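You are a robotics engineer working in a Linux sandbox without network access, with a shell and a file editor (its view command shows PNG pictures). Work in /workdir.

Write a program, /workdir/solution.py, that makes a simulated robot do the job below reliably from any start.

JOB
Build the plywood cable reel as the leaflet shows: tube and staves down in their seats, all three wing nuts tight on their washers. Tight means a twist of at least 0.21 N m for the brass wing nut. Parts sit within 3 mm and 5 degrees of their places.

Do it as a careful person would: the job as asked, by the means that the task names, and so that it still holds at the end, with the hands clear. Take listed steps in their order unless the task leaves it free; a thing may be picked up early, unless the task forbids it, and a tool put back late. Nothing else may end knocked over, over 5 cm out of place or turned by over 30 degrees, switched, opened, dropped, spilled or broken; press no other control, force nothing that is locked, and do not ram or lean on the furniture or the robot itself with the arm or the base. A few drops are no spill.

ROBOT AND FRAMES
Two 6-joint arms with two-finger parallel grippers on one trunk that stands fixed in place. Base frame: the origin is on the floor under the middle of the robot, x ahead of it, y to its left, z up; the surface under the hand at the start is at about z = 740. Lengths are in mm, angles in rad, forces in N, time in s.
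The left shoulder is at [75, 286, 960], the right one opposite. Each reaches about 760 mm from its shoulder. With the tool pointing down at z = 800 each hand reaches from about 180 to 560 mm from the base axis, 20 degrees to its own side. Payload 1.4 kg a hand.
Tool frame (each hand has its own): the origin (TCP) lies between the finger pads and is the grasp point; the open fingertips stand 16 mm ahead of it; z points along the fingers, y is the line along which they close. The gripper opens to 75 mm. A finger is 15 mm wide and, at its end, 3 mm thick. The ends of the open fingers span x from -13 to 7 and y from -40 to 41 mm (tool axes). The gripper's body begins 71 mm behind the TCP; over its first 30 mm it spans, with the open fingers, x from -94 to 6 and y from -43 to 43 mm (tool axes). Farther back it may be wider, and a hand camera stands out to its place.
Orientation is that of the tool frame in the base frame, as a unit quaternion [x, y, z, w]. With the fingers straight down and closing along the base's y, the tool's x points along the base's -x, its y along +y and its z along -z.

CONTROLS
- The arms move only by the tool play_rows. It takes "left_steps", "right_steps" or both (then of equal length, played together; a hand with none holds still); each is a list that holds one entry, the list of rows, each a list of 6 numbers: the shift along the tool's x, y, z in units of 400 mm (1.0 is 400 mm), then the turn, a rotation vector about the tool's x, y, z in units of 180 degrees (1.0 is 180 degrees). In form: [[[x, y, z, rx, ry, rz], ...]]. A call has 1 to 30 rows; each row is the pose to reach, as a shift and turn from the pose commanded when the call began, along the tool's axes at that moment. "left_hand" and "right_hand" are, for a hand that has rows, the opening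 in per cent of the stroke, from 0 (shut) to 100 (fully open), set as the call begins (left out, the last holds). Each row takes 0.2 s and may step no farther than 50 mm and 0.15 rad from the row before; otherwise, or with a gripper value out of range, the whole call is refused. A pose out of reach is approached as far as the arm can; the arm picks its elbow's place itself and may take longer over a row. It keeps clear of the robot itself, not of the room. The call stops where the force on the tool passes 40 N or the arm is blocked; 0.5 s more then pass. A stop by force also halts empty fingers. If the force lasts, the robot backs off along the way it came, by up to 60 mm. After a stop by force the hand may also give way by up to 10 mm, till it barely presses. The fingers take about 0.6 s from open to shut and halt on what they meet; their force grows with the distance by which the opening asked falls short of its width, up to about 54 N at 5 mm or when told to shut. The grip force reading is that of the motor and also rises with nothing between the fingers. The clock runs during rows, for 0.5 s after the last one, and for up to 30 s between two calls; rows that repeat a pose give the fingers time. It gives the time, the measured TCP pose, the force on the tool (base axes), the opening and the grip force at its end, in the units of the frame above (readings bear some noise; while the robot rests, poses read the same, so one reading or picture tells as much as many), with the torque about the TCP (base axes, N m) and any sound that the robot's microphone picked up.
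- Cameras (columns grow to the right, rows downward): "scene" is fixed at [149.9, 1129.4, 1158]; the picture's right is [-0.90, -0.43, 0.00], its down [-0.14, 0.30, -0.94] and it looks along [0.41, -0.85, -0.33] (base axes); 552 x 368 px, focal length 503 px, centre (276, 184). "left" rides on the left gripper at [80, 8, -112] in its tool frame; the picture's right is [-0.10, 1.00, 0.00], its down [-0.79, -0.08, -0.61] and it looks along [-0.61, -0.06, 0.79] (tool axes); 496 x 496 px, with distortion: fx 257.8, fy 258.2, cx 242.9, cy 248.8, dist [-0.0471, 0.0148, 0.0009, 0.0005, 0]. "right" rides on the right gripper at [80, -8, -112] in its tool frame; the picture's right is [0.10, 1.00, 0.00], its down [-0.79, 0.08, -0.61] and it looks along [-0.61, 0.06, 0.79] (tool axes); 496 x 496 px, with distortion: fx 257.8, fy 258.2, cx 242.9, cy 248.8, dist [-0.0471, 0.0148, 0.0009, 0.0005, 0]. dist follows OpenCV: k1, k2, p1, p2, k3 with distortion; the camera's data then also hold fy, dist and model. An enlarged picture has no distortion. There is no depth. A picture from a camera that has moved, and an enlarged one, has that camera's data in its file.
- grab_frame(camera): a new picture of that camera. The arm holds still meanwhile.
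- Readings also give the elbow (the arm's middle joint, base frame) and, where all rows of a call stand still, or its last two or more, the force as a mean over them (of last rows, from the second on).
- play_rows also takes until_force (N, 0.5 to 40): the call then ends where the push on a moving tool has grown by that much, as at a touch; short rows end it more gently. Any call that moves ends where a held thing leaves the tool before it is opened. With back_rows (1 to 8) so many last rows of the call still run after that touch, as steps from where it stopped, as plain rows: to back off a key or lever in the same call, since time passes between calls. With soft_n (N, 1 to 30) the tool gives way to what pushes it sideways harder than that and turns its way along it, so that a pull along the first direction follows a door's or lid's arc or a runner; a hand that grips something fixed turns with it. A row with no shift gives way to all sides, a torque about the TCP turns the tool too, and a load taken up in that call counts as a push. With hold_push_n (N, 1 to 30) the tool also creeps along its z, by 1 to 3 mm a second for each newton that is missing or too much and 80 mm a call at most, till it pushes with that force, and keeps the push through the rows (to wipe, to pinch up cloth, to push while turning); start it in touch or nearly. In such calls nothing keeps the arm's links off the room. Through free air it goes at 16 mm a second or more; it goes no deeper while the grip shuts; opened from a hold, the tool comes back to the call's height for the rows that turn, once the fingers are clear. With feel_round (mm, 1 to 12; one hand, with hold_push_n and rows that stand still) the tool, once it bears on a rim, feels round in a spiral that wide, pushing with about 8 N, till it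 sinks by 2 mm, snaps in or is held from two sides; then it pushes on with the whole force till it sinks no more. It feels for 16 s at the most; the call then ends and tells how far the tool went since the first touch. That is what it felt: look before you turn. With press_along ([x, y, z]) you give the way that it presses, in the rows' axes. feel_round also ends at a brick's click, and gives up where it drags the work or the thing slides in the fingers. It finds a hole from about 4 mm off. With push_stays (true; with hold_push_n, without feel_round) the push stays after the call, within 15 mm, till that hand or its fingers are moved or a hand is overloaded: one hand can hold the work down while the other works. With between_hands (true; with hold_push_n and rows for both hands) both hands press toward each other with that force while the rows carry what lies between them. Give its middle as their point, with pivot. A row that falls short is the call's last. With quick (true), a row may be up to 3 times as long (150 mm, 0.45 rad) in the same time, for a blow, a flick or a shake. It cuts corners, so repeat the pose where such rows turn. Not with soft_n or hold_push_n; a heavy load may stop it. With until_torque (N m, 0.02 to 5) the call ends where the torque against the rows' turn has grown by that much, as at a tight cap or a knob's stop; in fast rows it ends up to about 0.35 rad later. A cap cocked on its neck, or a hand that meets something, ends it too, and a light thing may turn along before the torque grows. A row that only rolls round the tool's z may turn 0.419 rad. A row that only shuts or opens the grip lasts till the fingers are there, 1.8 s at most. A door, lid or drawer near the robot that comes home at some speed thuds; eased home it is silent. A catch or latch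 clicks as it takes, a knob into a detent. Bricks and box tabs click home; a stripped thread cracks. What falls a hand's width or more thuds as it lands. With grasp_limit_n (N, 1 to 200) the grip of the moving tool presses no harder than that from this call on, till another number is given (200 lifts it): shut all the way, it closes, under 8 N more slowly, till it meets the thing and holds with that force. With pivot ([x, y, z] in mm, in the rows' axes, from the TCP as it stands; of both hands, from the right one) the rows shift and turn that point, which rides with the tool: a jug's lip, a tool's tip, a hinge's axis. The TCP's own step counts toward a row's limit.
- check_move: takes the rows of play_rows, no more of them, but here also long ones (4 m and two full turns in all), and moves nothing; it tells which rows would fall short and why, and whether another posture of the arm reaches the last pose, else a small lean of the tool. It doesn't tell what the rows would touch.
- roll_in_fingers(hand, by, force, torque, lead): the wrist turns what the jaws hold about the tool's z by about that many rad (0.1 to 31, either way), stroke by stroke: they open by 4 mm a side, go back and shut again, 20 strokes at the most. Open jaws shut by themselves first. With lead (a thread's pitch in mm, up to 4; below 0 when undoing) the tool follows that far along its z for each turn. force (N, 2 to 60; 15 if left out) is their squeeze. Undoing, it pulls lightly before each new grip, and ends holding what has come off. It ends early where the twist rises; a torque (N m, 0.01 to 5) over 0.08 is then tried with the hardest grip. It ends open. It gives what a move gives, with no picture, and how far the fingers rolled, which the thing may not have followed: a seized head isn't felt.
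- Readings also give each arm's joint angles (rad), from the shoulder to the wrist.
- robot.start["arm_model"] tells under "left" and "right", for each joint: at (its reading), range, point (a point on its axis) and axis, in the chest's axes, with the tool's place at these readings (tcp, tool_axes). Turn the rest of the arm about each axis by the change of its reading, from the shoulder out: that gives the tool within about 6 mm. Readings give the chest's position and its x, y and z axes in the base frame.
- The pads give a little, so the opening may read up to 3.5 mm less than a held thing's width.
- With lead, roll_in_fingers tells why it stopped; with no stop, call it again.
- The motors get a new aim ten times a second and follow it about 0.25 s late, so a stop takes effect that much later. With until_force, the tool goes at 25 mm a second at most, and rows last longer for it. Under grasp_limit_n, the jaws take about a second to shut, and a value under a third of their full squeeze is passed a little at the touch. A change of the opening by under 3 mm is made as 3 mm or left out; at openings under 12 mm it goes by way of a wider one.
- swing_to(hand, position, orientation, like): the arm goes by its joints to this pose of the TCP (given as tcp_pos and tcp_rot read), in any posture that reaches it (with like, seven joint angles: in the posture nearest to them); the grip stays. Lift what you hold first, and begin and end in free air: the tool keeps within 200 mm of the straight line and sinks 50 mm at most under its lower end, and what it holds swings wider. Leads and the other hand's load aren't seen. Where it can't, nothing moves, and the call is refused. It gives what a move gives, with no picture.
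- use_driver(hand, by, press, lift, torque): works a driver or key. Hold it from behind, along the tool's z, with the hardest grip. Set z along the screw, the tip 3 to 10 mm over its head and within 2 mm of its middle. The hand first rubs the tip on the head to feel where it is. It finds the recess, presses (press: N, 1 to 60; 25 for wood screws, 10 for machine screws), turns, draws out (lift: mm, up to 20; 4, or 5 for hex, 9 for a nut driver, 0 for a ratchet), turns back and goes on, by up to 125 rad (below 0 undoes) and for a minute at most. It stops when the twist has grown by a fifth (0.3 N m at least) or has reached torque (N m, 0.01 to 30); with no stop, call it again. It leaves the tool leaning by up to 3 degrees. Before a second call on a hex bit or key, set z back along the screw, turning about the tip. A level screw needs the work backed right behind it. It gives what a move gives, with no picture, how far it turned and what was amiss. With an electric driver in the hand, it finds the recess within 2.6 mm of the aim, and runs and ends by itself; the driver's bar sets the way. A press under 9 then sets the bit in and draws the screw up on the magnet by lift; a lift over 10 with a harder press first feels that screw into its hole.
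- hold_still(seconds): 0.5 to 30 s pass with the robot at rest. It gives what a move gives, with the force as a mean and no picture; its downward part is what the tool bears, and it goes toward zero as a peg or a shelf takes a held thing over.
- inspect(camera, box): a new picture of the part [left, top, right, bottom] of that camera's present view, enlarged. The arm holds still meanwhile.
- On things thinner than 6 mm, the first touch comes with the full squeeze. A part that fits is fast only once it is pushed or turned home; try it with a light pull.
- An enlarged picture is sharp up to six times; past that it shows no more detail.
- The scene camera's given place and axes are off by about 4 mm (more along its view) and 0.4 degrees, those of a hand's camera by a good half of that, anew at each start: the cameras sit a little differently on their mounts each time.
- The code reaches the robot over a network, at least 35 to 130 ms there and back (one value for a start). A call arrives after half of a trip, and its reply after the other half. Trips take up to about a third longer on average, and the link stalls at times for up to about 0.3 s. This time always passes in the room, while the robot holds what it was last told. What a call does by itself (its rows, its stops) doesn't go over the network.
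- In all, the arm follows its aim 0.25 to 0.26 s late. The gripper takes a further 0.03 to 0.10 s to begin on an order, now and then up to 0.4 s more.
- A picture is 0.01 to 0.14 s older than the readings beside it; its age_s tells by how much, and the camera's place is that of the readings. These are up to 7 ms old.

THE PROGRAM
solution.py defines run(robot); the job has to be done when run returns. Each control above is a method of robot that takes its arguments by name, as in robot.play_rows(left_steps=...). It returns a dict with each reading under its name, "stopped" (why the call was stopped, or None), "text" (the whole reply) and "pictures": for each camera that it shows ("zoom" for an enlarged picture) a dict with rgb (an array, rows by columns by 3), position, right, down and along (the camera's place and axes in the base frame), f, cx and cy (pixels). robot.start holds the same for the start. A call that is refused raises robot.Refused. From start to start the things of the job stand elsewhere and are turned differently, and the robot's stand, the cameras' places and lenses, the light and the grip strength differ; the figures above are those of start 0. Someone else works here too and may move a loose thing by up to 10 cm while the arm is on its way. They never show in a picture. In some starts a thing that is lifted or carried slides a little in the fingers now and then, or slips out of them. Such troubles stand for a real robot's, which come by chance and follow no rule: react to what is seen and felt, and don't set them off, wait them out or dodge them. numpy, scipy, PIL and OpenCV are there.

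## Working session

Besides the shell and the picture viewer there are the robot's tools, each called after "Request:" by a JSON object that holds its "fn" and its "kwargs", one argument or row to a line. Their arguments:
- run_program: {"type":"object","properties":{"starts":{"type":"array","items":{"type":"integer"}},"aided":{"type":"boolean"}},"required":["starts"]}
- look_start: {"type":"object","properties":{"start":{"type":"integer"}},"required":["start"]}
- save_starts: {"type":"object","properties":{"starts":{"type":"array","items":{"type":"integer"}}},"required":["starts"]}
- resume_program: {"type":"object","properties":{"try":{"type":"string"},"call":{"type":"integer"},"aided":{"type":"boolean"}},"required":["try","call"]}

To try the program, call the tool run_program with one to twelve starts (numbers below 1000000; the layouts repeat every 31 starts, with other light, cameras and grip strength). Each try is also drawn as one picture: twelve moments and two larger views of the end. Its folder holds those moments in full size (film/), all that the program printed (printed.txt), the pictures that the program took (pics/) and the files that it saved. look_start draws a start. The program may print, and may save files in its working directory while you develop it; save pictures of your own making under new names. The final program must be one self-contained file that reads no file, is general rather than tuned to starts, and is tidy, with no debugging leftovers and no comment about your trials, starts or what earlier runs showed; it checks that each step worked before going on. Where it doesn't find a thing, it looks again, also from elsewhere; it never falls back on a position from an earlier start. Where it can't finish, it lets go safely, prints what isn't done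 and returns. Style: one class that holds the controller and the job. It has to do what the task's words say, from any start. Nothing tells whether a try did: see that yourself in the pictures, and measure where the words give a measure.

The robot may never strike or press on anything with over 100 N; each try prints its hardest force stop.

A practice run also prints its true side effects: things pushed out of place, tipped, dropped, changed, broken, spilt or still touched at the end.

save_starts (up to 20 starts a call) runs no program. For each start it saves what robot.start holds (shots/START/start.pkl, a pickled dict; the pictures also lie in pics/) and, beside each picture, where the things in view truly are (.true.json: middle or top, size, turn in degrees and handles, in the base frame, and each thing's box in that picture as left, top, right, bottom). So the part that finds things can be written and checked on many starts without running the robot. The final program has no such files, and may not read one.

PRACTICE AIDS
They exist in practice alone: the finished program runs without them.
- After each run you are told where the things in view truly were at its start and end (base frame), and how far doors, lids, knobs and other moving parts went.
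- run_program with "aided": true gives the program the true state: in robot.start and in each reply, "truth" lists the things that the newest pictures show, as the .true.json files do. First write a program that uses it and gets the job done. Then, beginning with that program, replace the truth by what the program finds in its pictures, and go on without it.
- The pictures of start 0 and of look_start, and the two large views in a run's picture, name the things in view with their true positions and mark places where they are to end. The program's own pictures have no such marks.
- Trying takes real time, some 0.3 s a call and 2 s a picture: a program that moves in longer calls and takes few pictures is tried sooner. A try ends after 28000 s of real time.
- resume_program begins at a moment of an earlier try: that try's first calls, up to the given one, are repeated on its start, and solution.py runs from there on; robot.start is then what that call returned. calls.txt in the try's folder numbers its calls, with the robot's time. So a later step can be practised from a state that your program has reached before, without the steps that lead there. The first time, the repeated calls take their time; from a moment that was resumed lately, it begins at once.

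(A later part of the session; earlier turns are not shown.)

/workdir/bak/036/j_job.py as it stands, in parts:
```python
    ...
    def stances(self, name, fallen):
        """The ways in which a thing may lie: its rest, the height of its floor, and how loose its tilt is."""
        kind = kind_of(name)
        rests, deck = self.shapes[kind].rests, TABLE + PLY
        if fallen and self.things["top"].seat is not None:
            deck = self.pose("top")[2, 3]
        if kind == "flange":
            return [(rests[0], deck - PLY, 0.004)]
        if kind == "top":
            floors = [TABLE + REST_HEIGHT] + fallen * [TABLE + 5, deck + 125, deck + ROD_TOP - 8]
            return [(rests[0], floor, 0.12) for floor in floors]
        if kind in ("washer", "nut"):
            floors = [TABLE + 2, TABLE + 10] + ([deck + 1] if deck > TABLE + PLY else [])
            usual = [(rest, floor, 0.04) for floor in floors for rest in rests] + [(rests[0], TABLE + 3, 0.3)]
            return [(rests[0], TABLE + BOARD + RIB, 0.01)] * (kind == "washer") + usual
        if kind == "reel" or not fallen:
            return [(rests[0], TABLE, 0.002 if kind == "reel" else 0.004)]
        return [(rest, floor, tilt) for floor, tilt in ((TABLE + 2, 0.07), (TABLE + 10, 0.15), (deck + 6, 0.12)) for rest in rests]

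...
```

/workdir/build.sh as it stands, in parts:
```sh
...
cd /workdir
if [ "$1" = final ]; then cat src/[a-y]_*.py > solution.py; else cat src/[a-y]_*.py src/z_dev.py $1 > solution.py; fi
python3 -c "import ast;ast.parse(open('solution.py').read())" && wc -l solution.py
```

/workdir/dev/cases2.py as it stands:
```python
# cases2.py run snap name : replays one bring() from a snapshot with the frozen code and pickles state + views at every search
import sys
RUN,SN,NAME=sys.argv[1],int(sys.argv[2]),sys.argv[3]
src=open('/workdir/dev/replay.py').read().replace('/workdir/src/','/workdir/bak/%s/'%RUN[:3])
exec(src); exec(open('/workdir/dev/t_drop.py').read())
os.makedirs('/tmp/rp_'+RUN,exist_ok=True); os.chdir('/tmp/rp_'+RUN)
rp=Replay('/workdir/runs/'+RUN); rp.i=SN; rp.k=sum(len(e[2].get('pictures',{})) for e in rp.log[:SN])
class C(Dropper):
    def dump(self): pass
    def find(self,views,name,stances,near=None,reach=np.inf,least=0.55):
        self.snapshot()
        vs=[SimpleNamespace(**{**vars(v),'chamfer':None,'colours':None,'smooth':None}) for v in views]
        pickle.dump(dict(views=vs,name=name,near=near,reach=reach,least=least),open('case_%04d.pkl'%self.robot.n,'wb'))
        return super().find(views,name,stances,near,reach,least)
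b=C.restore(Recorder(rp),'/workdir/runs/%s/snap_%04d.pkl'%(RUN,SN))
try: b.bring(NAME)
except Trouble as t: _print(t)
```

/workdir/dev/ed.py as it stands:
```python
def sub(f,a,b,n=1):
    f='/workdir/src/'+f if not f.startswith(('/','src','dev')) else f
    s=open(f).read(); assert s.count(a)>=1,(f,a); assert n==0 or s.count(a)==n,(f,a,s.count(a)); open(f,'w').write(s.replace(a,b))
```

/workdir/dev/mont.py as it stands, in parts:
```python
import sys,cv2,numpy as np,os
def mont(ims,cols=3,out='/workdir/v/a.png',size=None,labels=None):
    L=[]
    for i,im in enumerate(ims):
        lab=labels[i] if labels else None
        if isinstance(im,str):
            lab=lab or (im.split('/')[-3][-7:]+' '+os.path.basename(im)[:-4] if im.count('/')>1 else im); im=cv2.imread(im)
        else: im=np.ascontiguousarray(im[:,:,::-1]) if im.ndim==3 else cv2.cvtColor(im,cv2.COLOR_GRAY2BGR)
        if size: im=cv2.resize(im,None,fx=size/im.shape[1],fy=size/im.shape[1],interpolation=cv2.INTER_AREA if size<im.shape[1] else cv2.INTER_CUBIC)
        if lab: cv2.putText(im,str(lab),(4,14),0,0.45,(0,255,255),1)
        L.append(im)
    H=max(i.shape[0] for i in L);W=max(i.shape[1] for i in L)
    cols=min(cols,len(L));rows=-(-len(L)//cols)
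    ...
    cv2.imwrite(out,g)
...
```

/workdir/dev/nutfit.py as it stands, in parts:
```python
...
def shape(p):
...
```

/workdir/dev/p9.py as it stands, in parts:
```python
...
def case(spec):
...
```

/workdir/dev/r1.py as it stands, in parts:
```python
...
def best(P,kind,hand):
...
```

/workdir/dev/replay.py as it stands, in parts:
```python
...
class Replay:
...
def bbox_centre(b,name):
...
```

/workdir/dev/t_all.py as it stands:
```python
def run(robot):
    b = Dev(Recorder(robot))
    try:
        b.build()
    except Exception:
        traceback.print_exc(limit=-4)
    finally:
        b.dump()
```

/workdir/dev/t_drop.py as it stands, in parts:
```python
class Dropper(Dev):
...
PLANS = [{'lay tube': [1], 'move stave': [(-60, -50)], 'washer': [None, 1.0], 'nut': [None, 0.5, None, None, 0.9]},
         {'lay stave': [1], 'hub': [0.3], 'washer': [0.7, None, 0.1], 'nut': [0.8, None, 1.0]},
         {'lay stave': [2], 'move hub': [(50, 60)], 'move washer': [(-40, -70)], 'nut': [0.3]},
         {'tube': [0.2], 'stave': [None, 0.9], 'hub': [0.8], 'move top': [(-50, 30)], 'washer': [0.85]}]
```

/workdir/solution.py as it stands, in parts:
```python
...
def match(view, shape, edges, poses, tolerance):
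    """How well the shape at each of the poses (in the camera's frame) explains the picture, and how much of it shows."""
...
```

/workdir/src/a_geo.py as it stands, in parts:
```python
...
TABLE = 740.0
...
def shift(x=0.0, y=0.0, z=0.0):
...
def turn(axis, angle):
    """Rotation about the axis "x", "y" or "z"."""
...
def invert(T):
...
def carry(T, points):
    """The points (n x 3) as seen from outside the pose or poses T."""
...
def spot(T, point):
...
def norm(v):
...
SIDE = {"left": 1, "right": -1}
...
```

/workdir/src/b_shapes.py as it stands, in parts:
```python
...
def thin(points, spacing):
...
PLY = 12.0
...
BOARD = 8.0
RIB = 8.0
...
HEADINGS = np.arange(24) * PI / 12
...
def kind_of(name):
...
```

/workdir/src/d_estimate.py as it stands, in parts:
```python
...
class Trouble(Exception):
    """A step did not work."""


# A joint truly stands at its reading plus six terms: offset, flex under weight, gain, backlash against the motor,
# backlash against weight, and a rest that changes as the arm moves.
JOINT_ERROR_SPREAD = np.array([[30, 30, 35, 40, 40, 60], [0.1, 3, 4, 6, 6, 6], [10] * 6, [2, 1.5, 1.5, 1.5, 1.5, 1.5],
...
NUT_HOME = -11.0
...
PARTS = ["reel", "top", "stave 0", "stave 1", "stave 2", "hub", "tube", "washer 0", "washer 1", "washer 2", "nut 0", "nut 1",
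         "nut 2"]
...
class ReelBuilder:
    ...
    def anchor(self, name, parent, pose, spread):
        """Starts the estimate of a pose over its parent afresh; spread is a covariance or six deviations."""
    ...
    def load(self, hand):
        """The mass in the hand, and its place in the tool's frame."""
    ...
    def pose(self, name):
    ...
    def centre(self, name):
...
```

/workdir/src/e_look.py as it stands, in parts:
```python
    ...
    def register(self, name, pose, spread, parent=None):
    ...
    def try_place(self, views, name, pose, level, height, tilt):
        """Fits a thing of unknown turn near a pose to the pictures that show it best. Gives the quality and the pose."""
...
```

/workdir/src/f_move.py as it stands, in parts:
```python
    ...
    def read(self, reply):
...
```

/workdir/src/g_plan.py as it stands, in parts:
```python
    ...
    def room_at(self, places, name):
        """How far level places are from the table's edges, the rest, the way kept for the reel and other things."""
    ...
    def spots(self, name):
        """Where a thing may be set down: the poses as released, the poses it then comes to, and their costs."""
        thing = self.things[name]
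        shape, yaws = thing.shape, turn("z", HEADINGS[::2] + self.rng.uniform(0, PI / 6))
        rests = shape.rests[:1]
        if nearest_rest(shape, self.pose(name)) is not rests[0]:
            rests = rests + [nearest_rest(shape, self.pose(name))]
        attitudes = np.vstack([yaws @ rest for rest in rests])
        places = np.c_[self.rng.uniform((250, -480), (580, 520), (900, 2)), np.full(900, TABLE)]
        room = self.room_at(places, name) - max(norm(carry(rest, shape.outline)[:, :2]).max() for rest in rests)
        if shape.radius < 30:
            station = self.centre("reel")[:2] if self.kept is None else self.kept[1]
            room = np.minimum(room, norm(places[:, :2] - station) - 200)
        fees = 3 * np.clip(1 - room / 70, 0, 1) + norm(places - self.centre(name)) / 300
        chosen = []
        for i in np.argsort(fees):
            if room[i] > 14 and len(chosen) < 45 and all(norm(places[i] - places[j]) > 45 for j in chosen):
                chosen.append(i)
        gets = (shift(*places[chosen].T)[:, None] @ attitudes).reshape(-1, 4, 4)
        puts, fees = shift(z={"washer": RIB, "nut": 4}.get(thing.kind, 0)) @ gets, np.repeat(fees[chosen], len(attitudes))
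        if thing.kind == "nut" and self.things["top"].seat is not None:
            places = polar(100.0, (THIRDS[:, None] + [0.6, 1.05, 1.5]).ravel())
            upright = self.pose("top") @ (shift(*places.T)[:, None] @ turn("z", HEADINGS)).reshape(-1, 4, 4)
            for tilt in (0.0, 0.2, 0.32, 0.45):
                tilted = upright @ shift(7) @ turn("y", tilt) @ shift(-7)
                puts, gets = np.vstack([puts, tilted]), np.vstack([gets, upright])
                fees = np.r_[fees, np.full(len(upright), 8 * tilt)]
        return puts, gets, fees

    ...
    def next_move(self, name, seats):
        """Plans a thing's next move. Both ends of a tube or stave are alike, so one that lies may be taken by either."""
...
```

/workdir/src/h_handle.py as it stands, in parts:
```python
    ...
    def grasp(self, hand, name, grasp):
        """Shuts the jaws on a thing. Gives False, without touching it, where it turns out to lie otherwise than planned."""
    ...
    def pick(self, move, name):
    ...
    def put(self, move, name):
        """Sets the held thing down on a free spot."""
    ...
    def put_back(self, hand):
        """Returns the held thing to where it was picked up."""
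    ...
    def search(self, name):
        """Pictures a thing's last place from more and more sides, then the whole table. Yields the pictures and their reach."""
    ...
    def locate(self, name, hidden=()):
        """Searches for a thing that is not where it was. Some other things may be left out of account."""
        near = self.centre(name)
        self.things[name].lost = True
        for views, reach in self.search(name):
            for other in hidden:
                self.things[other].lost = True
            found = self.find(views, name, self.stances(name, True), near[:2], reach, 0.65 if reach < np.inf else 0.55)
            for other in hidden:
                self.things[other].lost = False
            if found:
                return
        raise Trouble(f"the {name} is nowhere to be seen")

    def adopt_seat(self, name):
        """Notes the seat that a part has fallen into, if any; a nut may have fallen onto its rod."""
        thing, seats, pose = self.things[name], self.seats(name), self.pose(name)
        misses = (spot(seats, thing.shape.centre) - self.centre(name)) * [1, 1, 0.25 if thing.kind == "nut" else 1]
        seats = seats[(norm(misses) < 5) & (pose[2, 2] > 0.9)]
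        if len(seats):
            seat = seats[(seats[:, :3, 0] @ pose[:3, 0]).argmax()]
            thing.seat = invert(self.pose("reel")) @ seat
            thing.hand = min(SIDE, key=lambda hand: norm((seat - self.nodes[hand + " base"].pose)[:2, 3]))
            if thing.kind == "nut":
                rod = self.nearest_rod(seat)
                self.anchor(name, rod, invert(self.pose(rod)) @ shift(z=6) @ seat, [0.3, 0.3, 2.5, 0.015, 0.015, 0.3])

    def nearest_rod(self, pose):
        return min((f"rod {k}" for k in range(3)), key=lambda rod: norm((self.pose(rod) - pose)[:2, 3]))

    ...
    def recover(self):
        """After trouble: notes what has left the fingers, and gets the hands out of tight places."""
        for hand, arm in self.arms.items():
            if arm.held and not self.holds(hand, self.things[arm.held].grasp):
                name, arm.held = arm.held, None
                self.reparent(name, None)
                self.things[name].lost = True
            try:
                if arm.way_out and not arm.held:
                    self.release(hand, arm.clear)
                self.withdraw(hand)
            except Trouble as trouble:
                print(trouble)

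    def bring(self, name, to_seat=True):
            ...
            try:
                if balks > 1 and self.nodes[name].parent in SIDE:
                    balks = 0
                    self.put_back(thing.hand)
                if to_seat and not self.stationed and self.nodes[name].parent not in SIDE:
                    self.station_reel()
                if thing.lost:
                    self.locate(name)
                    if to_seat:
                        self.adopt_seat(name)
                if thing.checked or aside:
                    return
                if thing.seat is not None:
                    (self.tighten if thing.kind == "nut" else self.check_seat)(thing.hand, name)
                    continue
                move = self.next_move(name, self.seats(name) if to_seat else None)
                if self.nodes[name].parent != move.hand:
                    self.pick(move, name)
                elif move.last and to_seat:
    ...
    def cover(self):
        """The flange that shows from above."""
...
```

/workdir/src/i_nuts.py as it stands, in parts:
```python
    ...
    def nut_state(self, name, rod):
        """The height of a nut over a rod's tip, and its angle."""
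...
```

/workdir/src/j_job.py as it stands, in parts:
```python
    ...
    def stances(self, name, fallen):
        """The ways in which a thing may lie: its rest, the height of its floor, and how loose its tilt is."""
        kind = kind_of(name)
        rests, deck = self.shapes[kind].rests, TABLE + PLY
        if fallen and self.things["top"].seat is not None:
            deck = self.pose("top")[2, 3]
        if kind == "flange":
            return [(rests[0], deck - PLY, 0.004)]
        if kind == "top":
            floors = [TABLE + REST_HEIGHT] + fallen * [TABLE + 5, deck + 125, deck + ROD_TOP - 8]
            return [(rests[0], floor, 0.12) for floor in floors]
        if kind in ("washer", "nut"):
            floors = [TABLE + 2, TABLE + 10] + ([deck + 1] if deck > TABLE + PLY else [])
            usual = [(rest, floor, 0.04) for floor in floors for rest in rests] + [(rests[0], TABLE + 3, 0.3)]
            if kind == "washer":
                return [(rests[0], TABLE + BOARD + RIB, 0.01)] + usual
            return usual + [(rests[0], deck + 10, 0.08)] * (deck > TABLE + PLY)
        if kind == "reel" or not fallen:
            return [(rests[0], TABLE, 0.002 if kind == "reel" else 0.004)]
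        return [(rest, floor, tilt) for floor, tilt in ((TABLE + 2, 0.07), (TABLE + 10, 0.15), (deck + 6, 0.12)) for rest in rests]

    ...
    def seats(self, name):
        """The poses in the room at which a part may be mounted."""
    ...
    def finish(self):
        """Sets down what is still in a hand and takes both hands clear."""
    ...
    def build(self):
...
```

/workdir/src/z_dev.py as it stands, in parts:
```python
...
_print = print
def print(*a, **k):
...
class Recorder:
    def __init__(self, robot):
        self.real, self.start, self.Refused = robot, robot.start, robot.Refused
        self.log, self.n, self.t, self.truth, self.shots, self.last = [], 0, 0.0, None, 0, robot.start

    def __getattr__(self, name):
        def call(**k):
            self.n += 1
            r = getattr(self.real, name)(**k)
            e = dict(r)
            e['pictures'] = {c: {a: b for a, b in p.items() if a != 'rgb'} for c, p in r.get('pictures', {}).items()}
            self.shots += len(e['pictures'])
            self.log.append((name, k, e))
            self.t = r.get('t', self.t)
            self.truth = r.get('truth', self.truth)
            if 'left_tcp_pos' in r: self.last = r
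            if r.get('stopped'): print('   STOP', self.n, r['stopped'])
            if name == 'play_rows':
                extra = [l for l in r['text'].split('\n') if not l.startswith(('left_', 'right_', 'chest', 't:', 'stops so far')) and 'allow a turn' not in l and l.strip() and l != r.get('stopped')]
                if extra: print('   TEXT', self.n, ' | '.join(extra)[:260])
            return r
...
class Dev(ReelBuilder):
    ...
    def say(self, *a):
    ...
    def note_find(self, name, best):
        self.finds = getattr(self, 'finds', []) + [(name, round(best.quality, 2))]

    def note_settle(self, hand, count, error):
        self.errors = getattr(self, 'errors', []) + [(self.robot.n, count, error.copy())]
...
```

```bash
cd /workdir; cat > /tmp/e2.py <<'EOF'
exec(open('/workdir/dev/ed.py').read())
sub('g_plan.py','room = self.room_at(places, name) - max(norm(carry(rest','room = self.room_at(places, name) - min(norm(carry(rest')
sub('g_plan.py','''        puts, fees = shift(z={"washer": RIB, "nut": 4}.get(thing.kind, 0)) @ gets, np.repeat(fees[chosen], len(attitudes))
''','''        fits = self.room_at(carry(gets, thin(shape.outline, 12)), name).min(1) > 12
        gets, fees = gets[fits], np.repeat(fees[chosen], len(attitudes))[fits]
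        puts = shift(z={"washer": RIB, "nut": 4}.get(thing.kind, 0)) @ gets
''')
EOF
python3 /tmp/e2.py; cat > /tmp/t1.py <<'EOF'
import sys; sys.argv=['x']
exec(open('/workdir/dev/p9.py').read())
for spec in ['11/47','11/51','11/55']:
    b,c,tr=case(spec); name=c['name']
    ok=b.find(c['views'],name,b.stances(name,True),c['near'],c['reach'],c['least'])
    t0=time.time()
    try: m=b.next_move(name,b.seats(name)); print(b.chain,time.time()-t0)
    except Trouble as t: print(t)
for spec in ['8/1442','8/1445','8/1465']:
    b,c,tr=case(spec); name=c['name']
    ok=b.find(c['views'],name,b.stances(name,True),c['near'],c['reach'],c['least'])
    print(spec,ok,b.finds[-1],bbox_centre(b,name).round(1),tr)
    if ok: b.adopt_seat(name); print(b.things[name].seat is not None,b.nodes[name].parent,b.things[name].hand,b.nodes[name].pose[:3,3])
EOF
timeout 500 python3 /tmp/t1.py
```

```text
[('left', np.int64(517), np.float64(23.8), array([452., 483., 740.])), ('left', np.int64(72), np.float64(0.2), array([438., 293., 747.]))] 9.094440221786499
[('left', np.int64(379), np.float64(17.7), array([482., 486., 740.])), ('left', np.int64(82), np.float64(0.3), array([438., 293., 747.]))] 8.83588981628418
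[('left', np.int64(379), np.float64(18.0), array([360., 479., 740.])), ('left', np.int64(2), np.float64(0.2), array([438., 294., 747.]))] 10.052592039108276Traceback (most recent call last):
  File "/tmp/t1.py", line 11, in <module>
    ok=b.find(c['views'],name,b.stances(name,True),c['near'],c['reach'],c['least'])
                              ~~~~~~~~~^^^^^^^^^^^
  File "/tmp/all_7758.py", line 2353, in stances
    return usual + [(rests[0], deck + 10, 0.08)] * (deck > TABLE + PLY)
                   ~~~~~~~~~~~~~~~~~~~~~~~~~~~~~~^~~~~~~~~~~~~~~~~~~~~~
TypeError: can't multiply sequence by non-int of type 'numpy.bool'
```

```bash
cd /workdir; cat > /tmp/e2.py <<'EOF'
exec(open('/workdir/dev/ed.py').read())
sub('j_job.py','return usual + [(rests[0], deck + 10, 0.08)] * (deck > TABLE + PLY)','return usual + [(rests[0], deck + 10, 0.08)] if deck > TABLE + PLY else usual')
EOF
python3 /tmp/e2.py; cat > /tmp/t1.py <<'EOF'
import sys; sys.argv=['x']
exec(open('/workdir/dev/p9.py').read())
for spec in ['8/1442','8/1445','8/1465']:
    b,c,tr=case(spec); name=c['name']
    ok=b.find(c['views'],name,b.stances(name,True),c['near'],c['reach'],c['least'])
    print(spec,c['near'],ok,b.finds[-1],bbox_centre(b,name).round(1),tr,{n:(b.things[n].lost,b.centre(n).round().tolist()) for n in b.things if kind_of(n)=='nut'})
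    if ok: b.adopt_seat(name); print(b.things[name].seat is not None,b.nodes[name].parent,b.things[name].hand,b.nodes[name].pose[:3,3])
    if spec=='8/1465':
      for nr in ([398,216],):
        b,c,tr=case(spec); name=c['name']
        ok=b.find(c['views'],name,b.stances(name,True)[-1:],np.array(nr),140,0.5); print(ok,b.finds[-1],bbox_centre(b,name).round(1))
        if ok: b.adopt_seat(name); print(b.things[name].seat is not None,b.nodes[name].parent,b.things[name].hand,b.nodes[name].pose[:3,3])
EOF
timeout 500 python3 /tmp/t1.py
```

```text
8/1442 [ 496.74 -171.72] False ('nut 2', np.float64(0.36)) [ 496.5 -169.7  745.3] {(399.0, 216.0, 903.0): 0, (508.0, 252.0, 893.0): 0, (413.0, 101.0, 893.0): 0} {'nut 0': (True, [392.0, 215.0, 899.0]), 'nut 1': (True, [394.0, 214.0, 900.0]), 'nut 2': (True, [497.0, -172.0, 746.0])}
8/1445 [ 496.74 -171.72] False ('nut 2', np.float64(0.26)) [ 496.5 -169.7  745.3] {(399.0, 216.0, 903.0): 0, (508.0, 252.0, 893.0): 0, (413.0, 101.0, 893.0): 0} {'nut 0': (True, [392.0, 215.0, 899.0]), 'nut 1': (True, [394.0, 214.0, 900.0]), 'nut 2': (True, [497.0, -172.0, 746.0])}
8/1465 [ 496.74 -171.72] False ('nut 2', np.float64(0.26)) [ 496.5 -169.7  745.3] {(399.0, 216.0, 903.0): 0, (508.0, 252.0, 893.0): 0, (413.0, 101.0, 893.0): 0} {'nut 0': (True, [392.0, 215.0, 899.0]), 'nut 1': (True, [394.0, 214.0, 900.0]), 'nut 2': (True, [497.0, -172.0, 746.0])}
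False ('nut 2', 0.0) [ 496.5 -169.7  745.3]
```

```bash
cd /workdir; ls runs/036_start8/pics/*.png | wc -l; ls runs/036_start8/pics/*.png | sed -n '1,6p;$p'; python3 - <<'EOF'
import pickle
d=pickle.load(open('/workdir/runs/036_start8/log.pkl','rb'))
print(sum(len(e[2].get('pictures',{})) for e in d['log']))
EOF
cat dev/pv.py | head -30
```

```text
598
runs/036_start8/pics/000_left.png
runs/036_start8/pics/000_right.png
runs/036_start8/pics/000_scene.png
runs/036_start8/pics/004_left.png
runs/036_start8/pics/005_right.png
runs/036_start8/pics/008_left.png
runs/036_start8/pics/997_zoom.png
595
# pv.py run size cols n1 n2 ... : pictures of calls with fitted edges
import glob,sys,pickle,cv2,numpy as np
sys.path.insert(0,'/workdir/dev')
from mont import mont
run='/workdir/runs/'+sys.argv[1]; d=pickle.load(open(run+'/log.pkl','rb')); n0=d.get('n0',0)
f=[x for x in sorted(glob.glob(run+'/pics/*.png')) if '/000_' not in x]
shots=[i for i,(n,k,r) in enumerate(d['log'],n0+1) for _ in r.get('pictures',{})]
f=f[len(f)-len(shots):]; ims=[];labs=[]
for a in sys.argv[4:]:
    n=int(a.strip('r')); 
    if n not in shots: n=min(shots,key=lambda s:abs(s-n))
    im=cv2.imread(f[shots.index(n)])[:,:,::-1].copy(); lab=str(n)
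    for x in d['fits']:
        if x['n']==n and 'r' not in a:
            lab+=' %s %.2f'%(x['name'][:2],x['quality'])
            for u,g in zip(x['px'],x['good']): cv2.circle(im,(int(u[0]*4),int(u[1]*4)),4,(0,255,0) if g else (255,0,0),-1,cv2.LINE_AA,2)
    ims.append(im);labs.append(lab)
mont(ims,int(sys.argv[3]),size=int(sys.argv[2]),labels=labs)
```

```bash
cd /workdir; sed -i "s#sorted(glob.glob(run+'/pics/\*.png'))#sorted(glob.glob(run+'/pics/*.png'),key=lambda f:int(f.split('/')[-1].split('_')[0]))#" dev/replay.py dev/pv.py; grep -c "key=lambda f" dev/replay.py dev/pv.py; rm /tmp/rp_036_start8/*
(timeout 570 python3 dev/cases2.py 036_start8 491 "nut 0" > /tmp/c1.txt 2>&1 &) ; timeout 400 python3 dev/cases2.py 036_start8 1435 "nut 2" 2>&1 | tail -2; ls /tmp/rp_036_start8/case*
```

```text
dev/replay.py:1
dev/pv.py:1
no way to move the nut 2
the nut 2 could not be brought to its place
/tmp/rp_036_start8/case_0507.pkl
/tmp/rp_036_start8/case_0542.pkl
/tmp/rp_036_start8/case_0545.pkl
/tmp/rp_036_start8/case_0565.pkl
/tmp/rp_036_start8/case_0750.pkl
/tmp/rp_036_start8/case_0753.pkl
/tmp/rp_036_start8/case_0773.pkl
/tmp/rp_036_start8/case_1442.pkl
/tmp/rp_036_start8/case_1445.pkl
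/tmp/rp_036_start8/case_1465.pkl
/tmp/rp_036_start8/case_1470.pkl
/tmp/rp_036_start8/case_1473.pkl
/tmp/rp_036_start8/case_1493.pkl
/tmp/rp_036_start8/case_1498.pkl
/tmp/rp_036_start8/case_1501.pkl
/tmp/rp_036_start8/case_1521.pkl
```

```bash
cd /workdir; cat > /tmp/t1.py <<'EOF'
import sys; specs=sys.argv[1:]; sys.argv=['x']
exec(open('/workdir/dev/p9.py').read())
for spec in specs:
    b,c,tr=case(spec); name=c['name']
    ok=b.find(c['views'],name,b.stances(name,True),c['near'],c['reach'],c['least'])
    print(spec,c['near'].round(),len(c['views']),ok,b.finds[-1][1],bbox_centre(b,name).round(1),list(tr),flush=True)
    if ok: b.adopt_seat(name); print('   ',b.things[name].seat is not None,b.nodes[name].parent,b.things[name].hand,b.nodes[name].pose[:3,3].round(1))
EOF
timeout 500 python3 /tmp/t1.py 8/542 8/545 8/565 8/750 8/753 > /tmp/o1.txt & timeout 500 python3 /tmp/t1.py 8/773 8/1465 8/1470 8/1473 8/1501; wait; cat /tmp/o1.txt; python3 dev/pv.py 036_start8 496 3 540r 542r 545r
```

```text
8/773 [404.  84.] 16 True 0.56 [395.7 215.3 896.5] [(398.0, 216.0, 903.0), (405.0, -107.0, 753.0), (411.0, 84.0, 893.0)]
    True rod 0 left [-0.   0.  -4.7]
8/1465 [ 497. -172.] 16 True 0.75 [394.4 213.9 900.5] [(399.0, 216.0, 903.0), (508.0, 252.0, 893.0), (413.0, 101.0, 893.0)]
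    True rod 0 left [-0.   0.  -4.7]
8/1470 [395. 214.] 2 False 0.32 [394.5 213.9 900.3] [(399.0, 216.0, 903.0), (508.0, 252.0, 893.0), (413.0, 101.0, 893.0)]
8/1473 [395. 214.] 3 False 0.29 [394.5 213.9 900.3] [(399.0, 216.0, 903.0), (508.0, 252.0, 893.0), (413.0, 101.0, 893.0)]
8/1501 [395. 214.] 3 False 0.48 [394.5 213.9 900.3] [(399.0, 216.0, 903.0), (508.0, 252.0, 893.0), (413.0, 101.0, 893.0)]
8/542 [391. 217.] 2 False 0.22 [390.8 216.8 937.2] [(398.0, 216.0, 903.0), (405.0, -107.0, 753.0), (488.0, -180.0, 745.0)]
8/545 [391. 217.] 3 False 0.0 [390.8 216.8 937.2] [(398.0, 216.0, 903.0), (405.0, -107.0, 753.0), (488.0, -180.0, 745.0)]
8/565 [391. 217.] 16 True 0.82 [ 480.4 -179.5  745.1] [(398.0, 216.0, 903.0), (405.0, -107.0, 753.0), (488.0, -180.0, 745.0)]
    False None left [ 487.4 -183.9  748.6]
8/750 [404.  84.] 2 False 0.46 [403.8  83.8 892.8] [(398.0, 216.0, 903.0), (405.0, -107.0, 753.0), (411.0, 84.0, 893.0)]
8/753 [404.  84.] 3 False 0.38 [403.8  83.8 892.8] [(398.0, 216.0, 903.0), (405.0, -107.0, 753.0), (411.0, 84.0, 893.0)]
```

View /workdir/v/a.png

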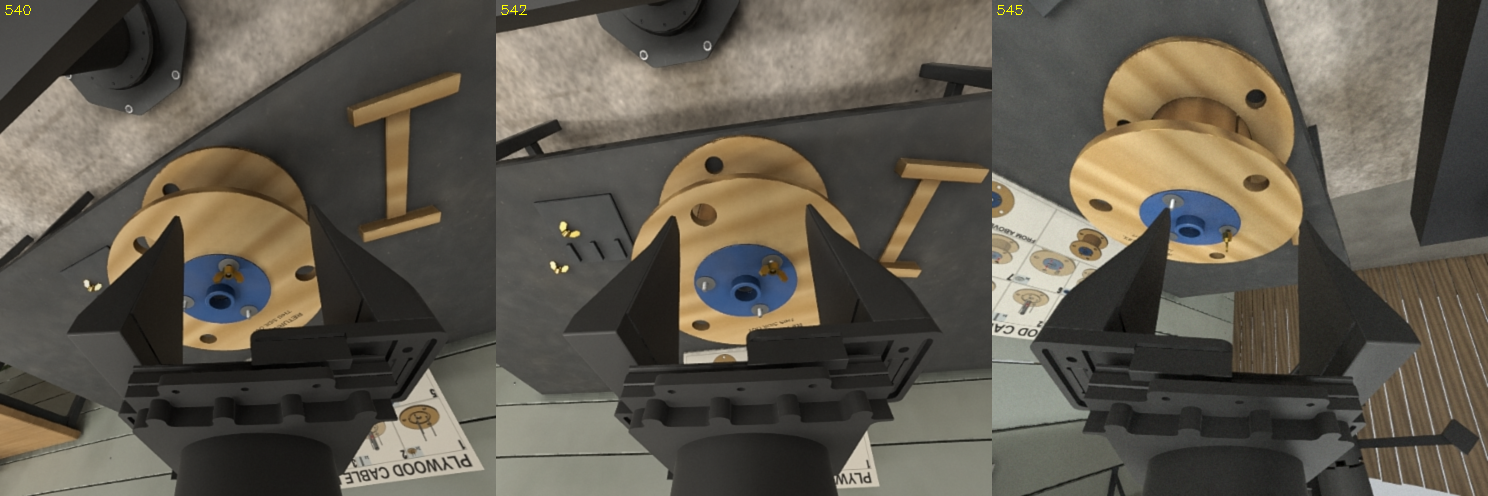

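```bash
cd /workdir; cat > /tmp/t1.py <<'EOF'
import sys; specs=sys.argv[1:]; sys.argv=['x']
exec(open('/workdir/dev/p9.py').read())
for spec in specs:
    b,c,tr=case(spec); name=c['name']; out=[]
    for seat in b.seats(name)[::24]:
        q,p=b.try_place(c['views'],name,shift(z=6)@seat,1.0,2.0,0.02); out.append((seat[:2,3].round().tolist(),round(q,2),(p-seat)[:3,3].round(1).tolist()))
    print(spec,len(c['views']),out,flush=True)
EOF
timeout 500 python3 /tmp/t1.py 8/507 8/542 8/545 8/565 8/750 8/753 > /tmp/o1.txt & timeout 500 python3 /tmp/t1.py 8/773 8/1465 8/1470 8/1473 8/1501; wait; cat /tmp/o1.txt
```

```text
8/773 16 [([392.0, 216.0], 0.71, [1.5, -0.4, 4.3]), ([415.0, 137.0], 0.11, [-0.7, -2.3, 5.8]), ([472.0, 196.0], 0.09, [-0.7, -1.6, 6.3])]
8/1465 16 [([392.0, 215.0], 0.65, [1.3, -0.2, 6.6]), ([415.0, 135.0], 0.1, [-1.2, -0.7, 4.3]), ([472.0, 195.0], 0.08, [-0.5, 3.3, 3.4])]
8/1470 2 [([392.0, 215.0], 0.36, [0.6, 0.3, 5.0]), ([415.0, 135.0], 0.1, [-2.0, -0.3, 4.2]), ([472.0, 195.0], 0.13, [-1.7, 0.6, 2.5])]
8/1473 3 [([392.0, 215.0], 0.44, [1.1, -0.6, 7.6]), ([415.0, 135.0], 0.17, [1.1, -5.4, 2.6]), ([472.0, 195.0], 0.12, [0.3, -0.4, 5.0])]
8/1501 3 [([392.0, 215.0], 0.42, [1.5, -0.5, 6.3]), ([415.0, 135.0], 0.16, [1.4, -4.9, 2.3]), ([472.0, 195.0], 0.12, [0.5, 1.8, 4.2])]
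8/507 2 [([392.0, 216.0], 0.0, [0.0, 0.0, 6.0]), ([415.0, 137.0], 0.13, [2.3, -3.8, 0.7]), ([472.0, 196.0], 0.12, [-1.5, -1.3, 0.4])]
8/542 2 [([392.0, 216.0], 0.36, [-0.6, -0.1, 6.8]), ([415.0, 137.0], 0.1, [-0.4, 2.8, 4.0]), ([472.0, 197.0], 0.14, [-1.2, -0.0, 2.8])]
8/545 3 [([392.0, 216.0], 0.45, [-0.5, -0.0, 6.8]), ([415.0, 137.0], 0.11, [1.7, -3.4, -0.4]), ([472.0, 197.0], 0.13, [-1.8, -2.4, 3.0])]
8/565 16 [([392.0, 216.0], 0.69, [0.5, -0.2, 5.2]), ([415.0, 137.0], 0.11, [-3.6, -4.3, 4.6]), ([472.0, 197.0], 0.09, [-1.5, -1.3, 5.3])]
8/750 2 [([392.0, 216.0], 0.46, [1.7, -0.1, 4.3]), ([415.0, 137.0], 0.08, [-4.9, -0.1, 2.5]), ([472.0, 196.0], 0.0, [0.0, 0.0, 6.0])]
8/753 3 [([392.0, 216.0], 0.46, [1.3, 0.2, 4.4]), ([415.0, 137.0], 0.12, [-1.8, -1.3, 1.8]), ([472.0, 196.0], 0.11, [-0.2, -0.1, 2.8])]
```

```bash
cd /workdir; cat > /tmp/e3.py <<'EOF'
exec(open('/workdir/dev/ed.py').read())
sub('j_job.py','''            if kind == "washer":
                return [(rests[0], TABLE + BOARD + RIB, 0.01)] + usual
            return usual + [(rests[0], deck + 10, 0.08)] if deck > TABLE + PLY else usual
''','''            return [(rests[0], TABLE + BOARD + RIB, 0.01)] * (kind == "washer") + usual
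''')
s=open('/workdir/src/h_handle.py').read()
a=s.index('    def adopt_seat'); b=s.index('    def nearest_rod')
s=s[:a]+'''    def note_seat(self, name, seat):
        """Notes that a part which got away has fallen into a seat."""
        thing = self.things[name]
        thing.seat = invert(self.pose("reel")) @ seat
        thing.hand = min(SIDE, key=lambda hand: norm((seat - self.nodes[hand + " base"].pose)[:2, 3]))

    def find_on_rod(self, views, name):
        """Looks whether a nut has fallen onto a free rod."""
        for seat in self.seats(name)[::len(HEADINGS)]:
            quality, pose = self.try_place(views, name, shift(z=5) @ seat, 1.0, 2.5, 0.02)
            if quality > 0.33:
                rod = self.nearest_rod(seat)
                self.register(name, invert(self.pose(rod)) @ pose, np.ones(6), rod)
                height, angle = self.nut_state(name, rod)
                self.anchor(name, rod, shift(z=np.clip(height, NUT_HOME, -4)) @ turn("z", angle), [0.3, 0.3, 2, 0.01, 0.01, 0.3])
                self.note_seat(name, seat)
                return True
        return False

    def find_in_seat(self, name):
        seats, pose = self.seats(name), self.pose(name)
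        seats = seats[norm(spot(seats, self.things[name].shape.centre) - self.centre(name)) < 4]
        if len(seats) and pose[2, 2] > 0.9:
            self.note_seat(name, seats[(seats[:, :3, 0] @ pose[:3, 0]).argmax()])

'''+s[b:]
open('/workdir/src/h_handle.py','w').write(s)
sub('h_handle.py','''                    if to_seat:
                        self.adopt_seat(name)
''','''                    if to_seat and thing.kind != "nut":
                        self.find_in_seat(name)
''')
sub('h_handle.py','''        for views, reach in self.search(name):
            for other in hidden:''','''        for views, reach in self.search(name):
            if kind_of(name) == "nut" and self.cover() == "top" and self.find_on_rod(views, name):
                return
            for other in hidden:''')
EOF
python3 /tmp/e3.py; cat > /tmp/t1.py <<'EOF'
import sys; specs=sys.argv[1:]; sys.argv=['x']
exec(open('/workdir/dev/p9.py').read())
for spec in specs:
    b,c,tr=case(spec); name=c['name']
    ok=b.find_on_rod(c['views'],name); print(spec,ok,b.things[name].seat is not None,b.nodes[name].parent,b.things[name].hand,ok and b.nut_state(name,b.nodes[name].parent),len(b.seats(name)))
EOF
timeout 500 python3 /tmp/t1.py 8/507 8/542 8/545 8/1465; cat /tmp/m1.py
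```

```text
8/507 False False None right False 72
8/542 True True rod 0 left (np.float64(-5.468054430049051), np.float64(1.355882391840571)) 48
8/545 True True rod 0 left (np.float64(-4.74092517619215), np.float64(1.2641501095557561)) 48
8/1465 True True rod 0 left (np.float64(-4.000000000000114), np.float64(-1.8411611405446213)) 48
exec(open('/workdir/dev/mock.py').read())
m,b=load('032_start43',800)
name=[n for n in PARTS[-3:]][0]; th=b.things[name]; th.checked=False
b.watch_nut=lambda h,n,t:True
m.grip=lambda:11.5
b.nodes[name].pose[2,3]=-7
k=[0]
def tw(h):
    k[0]+=1; return 0.1*k[0]
b.wrist_twist=tw
ow=b.watch_nut
def wn(h,n,t):
    rod=b.nodes[n].parent; hh,a=b.nut_state(n,rod); b.nodes[n].pose=shift(z=max(NUT_HOME,hh-3*t/6.28))@turn('z',a-t); return True
b.watch_nut=wn
b.tighten('left',name); print(th.checked, b.robot.n, m.t)
```

```bash
cd /workdir; cat > /tmp/e4.py <<'EOF'
exec(open('/workdir/dev/ed.py').read())
import re,glob
# mark the development hooks
for f in sorted(glob.glob('/workdir/src/[a-y]_*.py')):
    s=open(f).read()
    s=re.sub(r'\n    def (note_fit|note_find|note_step|note_settle)\(.*\):\n        pass\n','',s)
    out=[]
    for l in s.split('\n'):
        if re.match(r'\s*self\.(note_fit|note_find|note_step|note_settle)\(|\s*self\.chain = ',l): l+='  # dev'
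        out.append(l)
    open(f,'w').write('\n'.join(out))
sub('j_job.py','''        except Trouble as trouble:
            print(trouble)
        self.finish()''','''        except (*MISHAPS, self.robot.Refused) as trouble:
            print(trouble)
        self.finish()''')
sub('d_estimate.py','''    """A step did not work."""

''','''    """A step did not work."""


MISHAPS = Trouble, np.linalg.LinAlgError
''')
sub('h_handle.py','''            except Trouble as trouble:
                print(trouble)
                troubles +=''','''            except MISHAPS as trouble:
                print(trouble)
                troubles +=''')
sub('z_dev.py','''            self.n += 1
''','''            self.n += 1
            if self.n > getattr(self, 'cap', 1e9): raise SystemError('call cap')
''')
sub('z_dev.py','self.real, self.start, self.Refused = robot, robot.start, robot.Refused','self.real, self.start, self.Refused, self.cap = robot, robot.start, robot.Refused, 1250')
sub('z_dev.py',"getattr(self, 'cap', 1e9)","self.cap")
sub('z_dev.py','''        self.finds = getattr(self, 'finds', []) + [(name, round(best.quality, 2))]
''','''        self.finds = getattr(self, 'finds', []) + [(name, round(best.quality, 2))]
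        if self.robot.n > 25: self.say('find', name, round(best.quality, 2), *([spot(best.pose, self.shapes[kind_of(name)].centre).round(), round(np.degrees(np.arccos(best.pose[2, 2])))] if best.quality else []))
''')
EOF
python3 /tmp/e4.py; sed -i 's/then cat src\/\[a-y\]_\*.py > solution.py;/then cat src\/[a-y]_*.py | grep -v "  # dev$" > solution.py;/' build.sh; cat build.sh; grep -c "# dev" src/*; ./build.sh final; python3 -m pyflakes solution.py 2>&1 | head; awk 'length>130' solution.py | wc -l;  awk 'length>120' solution.py | wc -l; sed -n '/^class Trouble/,/^MIDDLE_J/p' solution.py
```

```text
#!/bin/bash
# build.sh [test file]  -> dev solution.py ; build.sh final -> clean solution.py
cd /workdir
if [ "$1" = final ]; then cat src/[a-y]_*.py | grep -v "  # dev$" > solution.py; else cat src/[a-y]_*.py src/z_dev.py $1 > solution.py; fi
python3 -c "import ast;ast.parse(open('solution.py').read())" && wc -l solution.py
src/a_geo.py:0
src/b_shapes.py:0
src/c_vision.py:0
src/d_estimate.py:0
src/e_look.py:2
src/f_move.py:1
src/g_plan.py:1
src/h_handle.py:5
src/i_nuts.py:3
src/j_job.py:0
src/z_dev.py:0
2506 solution.py
python3.13: No module named pyflakes
11
74
class Trouble(Exception):
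    """A step did not work."""


MISHAPS = Trouble, np.linalg.LinAlgError

# A joint truly stands at its reading plus six terms: offset, flex under weight, gain, backlash against the motor,
# backlash against weight, and a rest that changes as the arm moves.
JOINT_ERROR_SPREAD = np.array([[30, 30, 35, 40, 40, 60], [0.1, 3, 4, 6, 6, 6], [10] * 6, [2, 1.5, 1.5, 1.5, 1.5, 1.5],
                               [0.1, 3, 2, 2, 2, 2], [1.0, 1.0, 1.2, 1.5, 1.5, 1.5]]) / 1000
MIDDLE_JOINTS = np.array([0, 0.4, 0.2, 0.7, 0, 0])
```

```bash
cd /workdir; cat > /tmp/m2.py <<'EOF'
exec(open('/workdir/dev/mock.py').read())
# replay of run 036 start 24 with the new code as far as it agrees
exec(open('/workdir/dev/t_drop.py').read())
rp=Replay('/workdir/runs/036_start24'); b=Dropper(Recorder(rp)); b.carrying=False; b.quick=True; b.todo=PLANS[2]
b.say=lambda *a:_print('   ',b.robot.n,*a); b.dump=b.snapshot=lambda *a:0
try: b.build()
except AssertionError as e: _print('diverged',e)
EOF
cat > /tmp/m3.py <<'EOF'
exec(open('/workdir/dev/mock.py').read())
import glob
snaps=sorted(int(f[-8:-4]) for f in glob.glob('/workdir/runs/034_start5/snap*')); print(snaps)
for snap,name in ((snaps[1],'tube'),(snaps[-4],None)):
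    m,b=load('034_start5',snap)
    name=name or [n for n in PARTS if not b.things[n].checked and kind_of(n)=='nut'][0]
    b.observe=lambda *a:True
    m.grip=lambda:b.width
    mv=b.next_move(name,b.seats(name)); b.width=mv.grasp.width or 12
    b.pick(mv,name); print('held',b.arms[mv.hand].held)
    b.put_back(mv.hand); print('back',b.things[name].lost,b.centre(name).round())
    mv=b.next_move(name,None); b.width=mv.grasp.width or 12; b.pick(mv,name); b.put(b.next_move(name,None),name); print('put',b.centre(name).round())
    try: b.locate(name)
    except Trouble as t: print(t)
EOF
timeout 500 python3 /tmp/m2.py > /tmp/o1.txt 2>&1 & timeout 500 python3 /tmp/m3.py 2>&1 | tail -30; wait; tail -20 /tmp/o1.txt | cut -c1-150
```

```text
[21, 32, 57, 82, 130, 165, 191, 227, 255, 279, 322, 445, 573, 725]
    plan tube l14/3
held tube
back False [615. 435. 808.]
    plan tube l5/3
    plan tube l528/3
put [328. 385. 808.]
    find tube 0.6 [340. 190. 735.] 90
    find tube 0.4 [286. 214. 829.] 12
    find tube 0.72 [ 241. -566.  764.] 92
    plan nut 0 r2/20 l1/5
held nut 0
back False [ 322. -227.  747.]
    plan nut 0 r3/6
    nut 0 regrasp [-2.69 -2.95  9.56]
    plan nut 0 r226/6
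put [466. 132. 893.]
    find nut 0 0.31 [567. 161. 891.] 114
    find nut 0 0.35 [569. 163. 890.] 114
    find nut 0 0.42 [563. 830. 744.] 112
the nut 0 is nowhere to be seen
    21 survey 
    33 stationed [435. 269. 747.]
    33 plan tube l6/11 l2/0
the tube has slid in the fingers
    41 plan tube l528/11
    66 tube lowered 7.24
    67 END tube 
diverged ('inspect', 'play_rows', 67)
```

```bash
cd /workdir; ./build.sh dev/t_all.py; cp -r src bak/037
```

```text
2648 solution.py
```

Request:
{"fn": "run_program", "kwargs": {
  "starts": [62,64,66,68]
}}

```text
start 62: the program ran to its end; ended at 1507 s after 888 calls; force stops 1, the hardest at 40 N; side effects: none; picture: runs/037_start62/film.png
truly, at the start (base frame, mm): bottom flange with tie rods middle [510.0, 158.0, 820.0], turned -94.0 degrees; arbor tube middle [745.0, 306.0, 808.0], turned 45.0 degrees; drum stave middle [379.0, -297.0, 803.0], turned -9.0 degrees; drum stave middle [526.0, -174.0, 803.0], turned -172.0 degrees; drum stave middle [681.0, -246.0, 803.0], turned 61.0 degrees; top flange middle [481.0, 572.0, 764.0], turned 161.0 degrees; hub plate middle [670.0, -81.0, 748.0], turned 108.0 degrees; wide washer middle [450.0, -31.0, 757.0], turned -90.0 degrees; wide washer middle [450.0, -75.0, 757.0], turned -90.0 degrees; wide washer middle [450.0, -119.0, 757.0], turned -90.0 degrees; brass wing nut middle [318.0, 155.0, 745.0], turned 37.0 degrees; brass wing nut middle [327.0, 25.0, 745.0], turned -46.0 degrees; brass wing nut middle [396.0, -187.0, 745.0], turned -107.0 degrees; hardware board middle [415.0, -75.0, 748.0], turned -90.0 degrees
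truly, at the end (base frame, mm): bottom flange with tie rods middle [433.0, 224.0, 820.0], turned -85.0 degrees; arbor tube middle [433.0, 224.0, 814.0], turned 112.0 degrees; drum stave middle [487.0, 228.0, 809.0], turned 4.0 degrees; drum stave middle [410.0, 175.0, 809.0], turned -115.0 degrees; drum stave middle [402.0, 268.0, 809.0], turned 125.0 degrees; top flange middle [434.0, 224.0, 875.0], turned 35.0 degrees; hub plate middle [433.0, 223.0, 892.0], turned 155.0 degrees; wide washer middle [481.0, 227.0, 887.0], turned -40.0 degrees; wide washer middle [413.0, 180.0, 887.0], turned -69.0 degrees; wide washer middle [405.0, 262.0, 887.0], turned -100.0 degrees; brass wing nut middle [452.0, 153.0, 889.0], turned 2.0 degrees; brass wing nut middle [405.0, 263.0, 897.0], turned -127.0 degrees; brass wing nut middle [413.0, 180.0, 897.0], turned -149.0 degrees; flange rest middle [478.0, 484.0, 752.0], turned -103.0 degrees
   STOP 29 stopped in row 6 (left hand): the held thing left the tool; the commanded pose is now the
the move was cut short: stopped in row 6 (left hand): the held thing left the tool; the commanded po
   STOP 391 stopped in row 1 (left hand): the force on the tool passed its limit at 40 N (the readin
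the move was cut short: stopped in row 1 (left hand): the force on the tool passed its limit at 40 N
   STOP 406 stopped in row 30 (left hand): the held thing left the tool; the commanded pose is now t
the move was cut short: stopped in row 30 (left hand): the held thing left the tool; the commanded p
the nut 2 is nowhere to be seen
not done: nut 2

start 64: the program ran to its end; ended at 1073 s after 699 calls; force stops 0; side effects: none; picture: runs/037_start64/film.png
truly, at the start (base frame, mm): bottom flange with tie rods middle [517.0, 209.0, 820.0], turned -91.0 degrees; arbor tube middle [655.0, 444.0, 808.0], turned -86.0 degrees; drum stave middle [319.0, -189.0, 803.0], turned 177.0 degrees; drum stave middle [416.0, -269.0, 803.0], turned -19.0 degrees; drum stave middle [598.0, -256.0, 803.0], turned -113.0 degrees; top flange middle [434.0, 553.0, 766.0], turned 146.0 degrees; hub plate middle [604.0, -15.0, 748.0], turned -94.0 degrees; wide washer middle [378.0, 29.0, 757.0], turned -84.0 degrees; wide washer middle [383.0, -15.0, 757.0], turned -84.0 degrees; wide washer middle [388.0, -59.0, 757.0], turned -84.0 degrees; brass wing nut middle [459.0, -161.0, 745.0], turned 1.0 degrees; brass wing nut middle [508.0, 15.0, 745.0], turned 130.0 degrees; brass wing nut middle [540.0, -133.0, 745.0], turned 88.0 degrees; hardware board middle [348.0, -19.0, 748.0], turned -84.0 degrees; flange rest middle [437.0, 484.0, 752.0], turned -89.0 degrees
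truly, at the end (base frame, mm): bottom flange with tie rods middle [437.0, 235.0, 820.0], turned -89.0 degrees; arbor tube middle [436.0, 235.0, 814.0], turned -156.0 degrees; drum stave middle [491.0, 236.0, 809.0], turned 1.0 degrees; drum stave middle [409.0, 282.0, 809.0], turned 121.0 degrees; drum stave middle [411.0, 188.0, 809.0], turned -119.0 degrees; top flange middle [436.0, 235.0, 875.0], turned 32.0 degrees; hub plate middle [436.0, 235.0, 892.0], turned -89.0 degrees; wide washer middle [411.0, 276.0, 887.0], turned -81.0 degrees; wide washer middle [484.0, 236.0, 887.0], turned -155.0 degrees; wide washer middle [413.0, 193.0, 887.0], turned -20.0 degrees; brass wing nut middle [412.0, 276.0, 897.0], turned -137.0 degrees; brass wing nut middle [413.0, 193.0, 897.0], turned -153.0 degrees; brass wing nut middle [485.0, 236.0, 897.0], turned -165.0 degrees; flange rest middle [437.0, 484.0, 752.0], turned -89.0 degrees
   STOP 686 stopped in row 4 (left hand): the held thing left the tool; the commanded pose is now th
the reel is built and its nuts are tight

start 66: the program ran to its end; ended at 1192 s after 746 calls; force stops 0; side effects: none; picture: runs/037_start66/film.png
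truly, at the start (base frame, mm): bottom flange with tie rods middle [521.0, 208.0, 820.0], turned -92.0 degrees; arbor tube middle [722.0, 321.0, 808.0], turned 149.0 degrees; drum stave middle [353.0, -242.0, 803.0], turned -174.0 degrees; drum stave middle [465.0, -264.0, 803.0], turned 21.0 degrees; drum stave middle [656.0, -222.0, 803.0], turned -33.0 degrees; top flange middle [556.0, 589.0, 768.0], turned 37.0 degrees; hub plate middle [613.0, -52.0, 748.0], turned -97.0 degrees; wide washer middle [482.0, 28.0, 757.0], turned -86.0 degrees; wide washer middle [485.0, -16.0, 757.0], turned -86.0 degrees; brass wing nut middle [324.0, 83.0, 745.0], turned -106.0 degrees; brass wing nut middle [566.0, -199.0, 745.0], turned -100.0 degrees; brass wing nut middle [337.0, -20.0, 745.0], turned -125.0 degrees; hardware board middle [450.0, -19.0, 748.0], turned -86.0 degrees
truly, at the end (base frame, mm): bottom flange with tie rods middle [431.0, 230.0, 820.0], turned -92.0 degrees; arbor tube middle [431.0, 231.0, 814.0], turned 144.0 degrees; drum stave middle [485.0, 228.0, 809.0], turned -2.0 degrees; drum stave middle [403.0, 184.0, 809.0], turned -122.0 degrees; top flange middle [431.0, 230.0, 875.0], turned 28.0 degrees; hub plate middle [431.0, 230.0, 892.0], turned -92.0 degrees; wide washer middle [406.0, 190.0, 887.0], turned -26.0 degrees; wide washer middle [409.0, 273.0, 887.0], turned -10.0 degrees; wide washer middle [479.0, 228.0, 887.0], turned -127.0 degrees; brass wing nut middle [409.0, 273.0, 897.0], turned -136.0 degrees; brass wing nut middle [479.0, 228.0, 897.0], turned -164.0 degrees; brass wing nut middle [406.0, 190.0, 897.0], turned -166.0 degrees; flange rest middle [580.0, 558.0, 752.0], turned -76.0 degrees
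   STOP 227 stopped in row 11 (left hand): the held thing left the tool; the commanded pose is now t
the move was cut short: stopped in row 11 (left hand): the held thing left the tool; the commanded p
the nut 0 doesn't look right in the fingers
the nut 1 doesn't look right in the fingers
the reel is built and its nuts are tight

start 68: the program ran to its end; ended at 1221 s after 756 calls; force stops 0; side effects: none; picture: runs/037_start68/film.png
truly, at the start (base frame, mm): bottom flange with tie rods middle [430.0, 224.0, 820.0], turned -87.0 degrees; arbor tube middle [607.0, 238.0, 808.0], turned -102.0 degrees; drum stave middle [293.0, -270.0, 803.0], turned -143.0 degrees; drum stave middle [386.0, -182.0, 803.0], turned 0.0 degrees; drum stave middle [564.0, -226.0, 803.0], turned 102.0 degrees; top flange middle [437.0, 551.0, 768.0], turned 79.0 degrees; hub plate middle [517.0, 5.0, 748.0], turned 178.0 degrees; wide washer middle [391.0, 12.0, 757.0], turned -94.0 degrees; wide washer middle [389.0, -32.0, 757.0], turned -94.0 degrees; wide washer middle [386.0, -76.0, 757.0], turned -94.0 degrees; brass wing nut middle [246.0, 22.0, 745.0], turned 11.0 degrees; brass wing nut middle [572.0, -122.0, 745.0], turned -46.0 degrees; brass wing nut middle [223.0, -126.0, 745.0], turned -115.0 degrees; hardware board middle [354.0, -30.0, 748.0], turned -94.0 degrees
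truly, at the end (base frame, mm): bottom flange with tie rods middle [431.0, 224.0, 820.0], turned -87.0 degrees; arbor tube middle [430.0, 224.0, 814.0], turned -99.0 degrees; drum stave middle [485.0, 227.0, 809.0], turned 3.0 degrees; drum stave middle [401.0, 270.0, 809.0], turned 123.0 degrees; drum stave middle [406.0, 176.0, 809.0], turned -118.0 degrees; top flange middle [430.0, 224.0, 875.0], turned 153.0 degrees; hub plate middle [430.0, 224.0, 892.0], turned 153.0 degrees; wide washer middle [405.0, 264.0, 887.0], turned -139.0 degrees; wide washer middle [479.0, 226.0, 887.0], turned -46.0 degrees; wide washer middle [409.0, 181.0, 887.0], turned -170.0 degrees; brass wing nut middle [409.0, 181.0, 897.0], turned -156.0 degrees; brass wing nut middle [479.0, 226.0, 897.0], turned -165.0 degrees; brass wing nut middle [405.0, 264.0, 897.0], turned -161.0 degrees; flange rest middle [457.0, 496.0, 752.0], turned -78.0 degrees
   TEXT 263 left hand out of reach, approached as far as the arm can: row 1 (row 1: the arm would me
the nut 1 is not where it was
   STOP 283 stopped in row 7 (left hand): the held thing left the tool; the commanded pose is now th
the move was cut short: stopped in row 7 (left hand): the held thing left the tool; the commanded po
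the nut 1 is not where it was
   TEXT 351 right hand out of reach, approached as far as the arm can: row 4 (row 4: the arm would m
the reel is built and its nuts are tight
```

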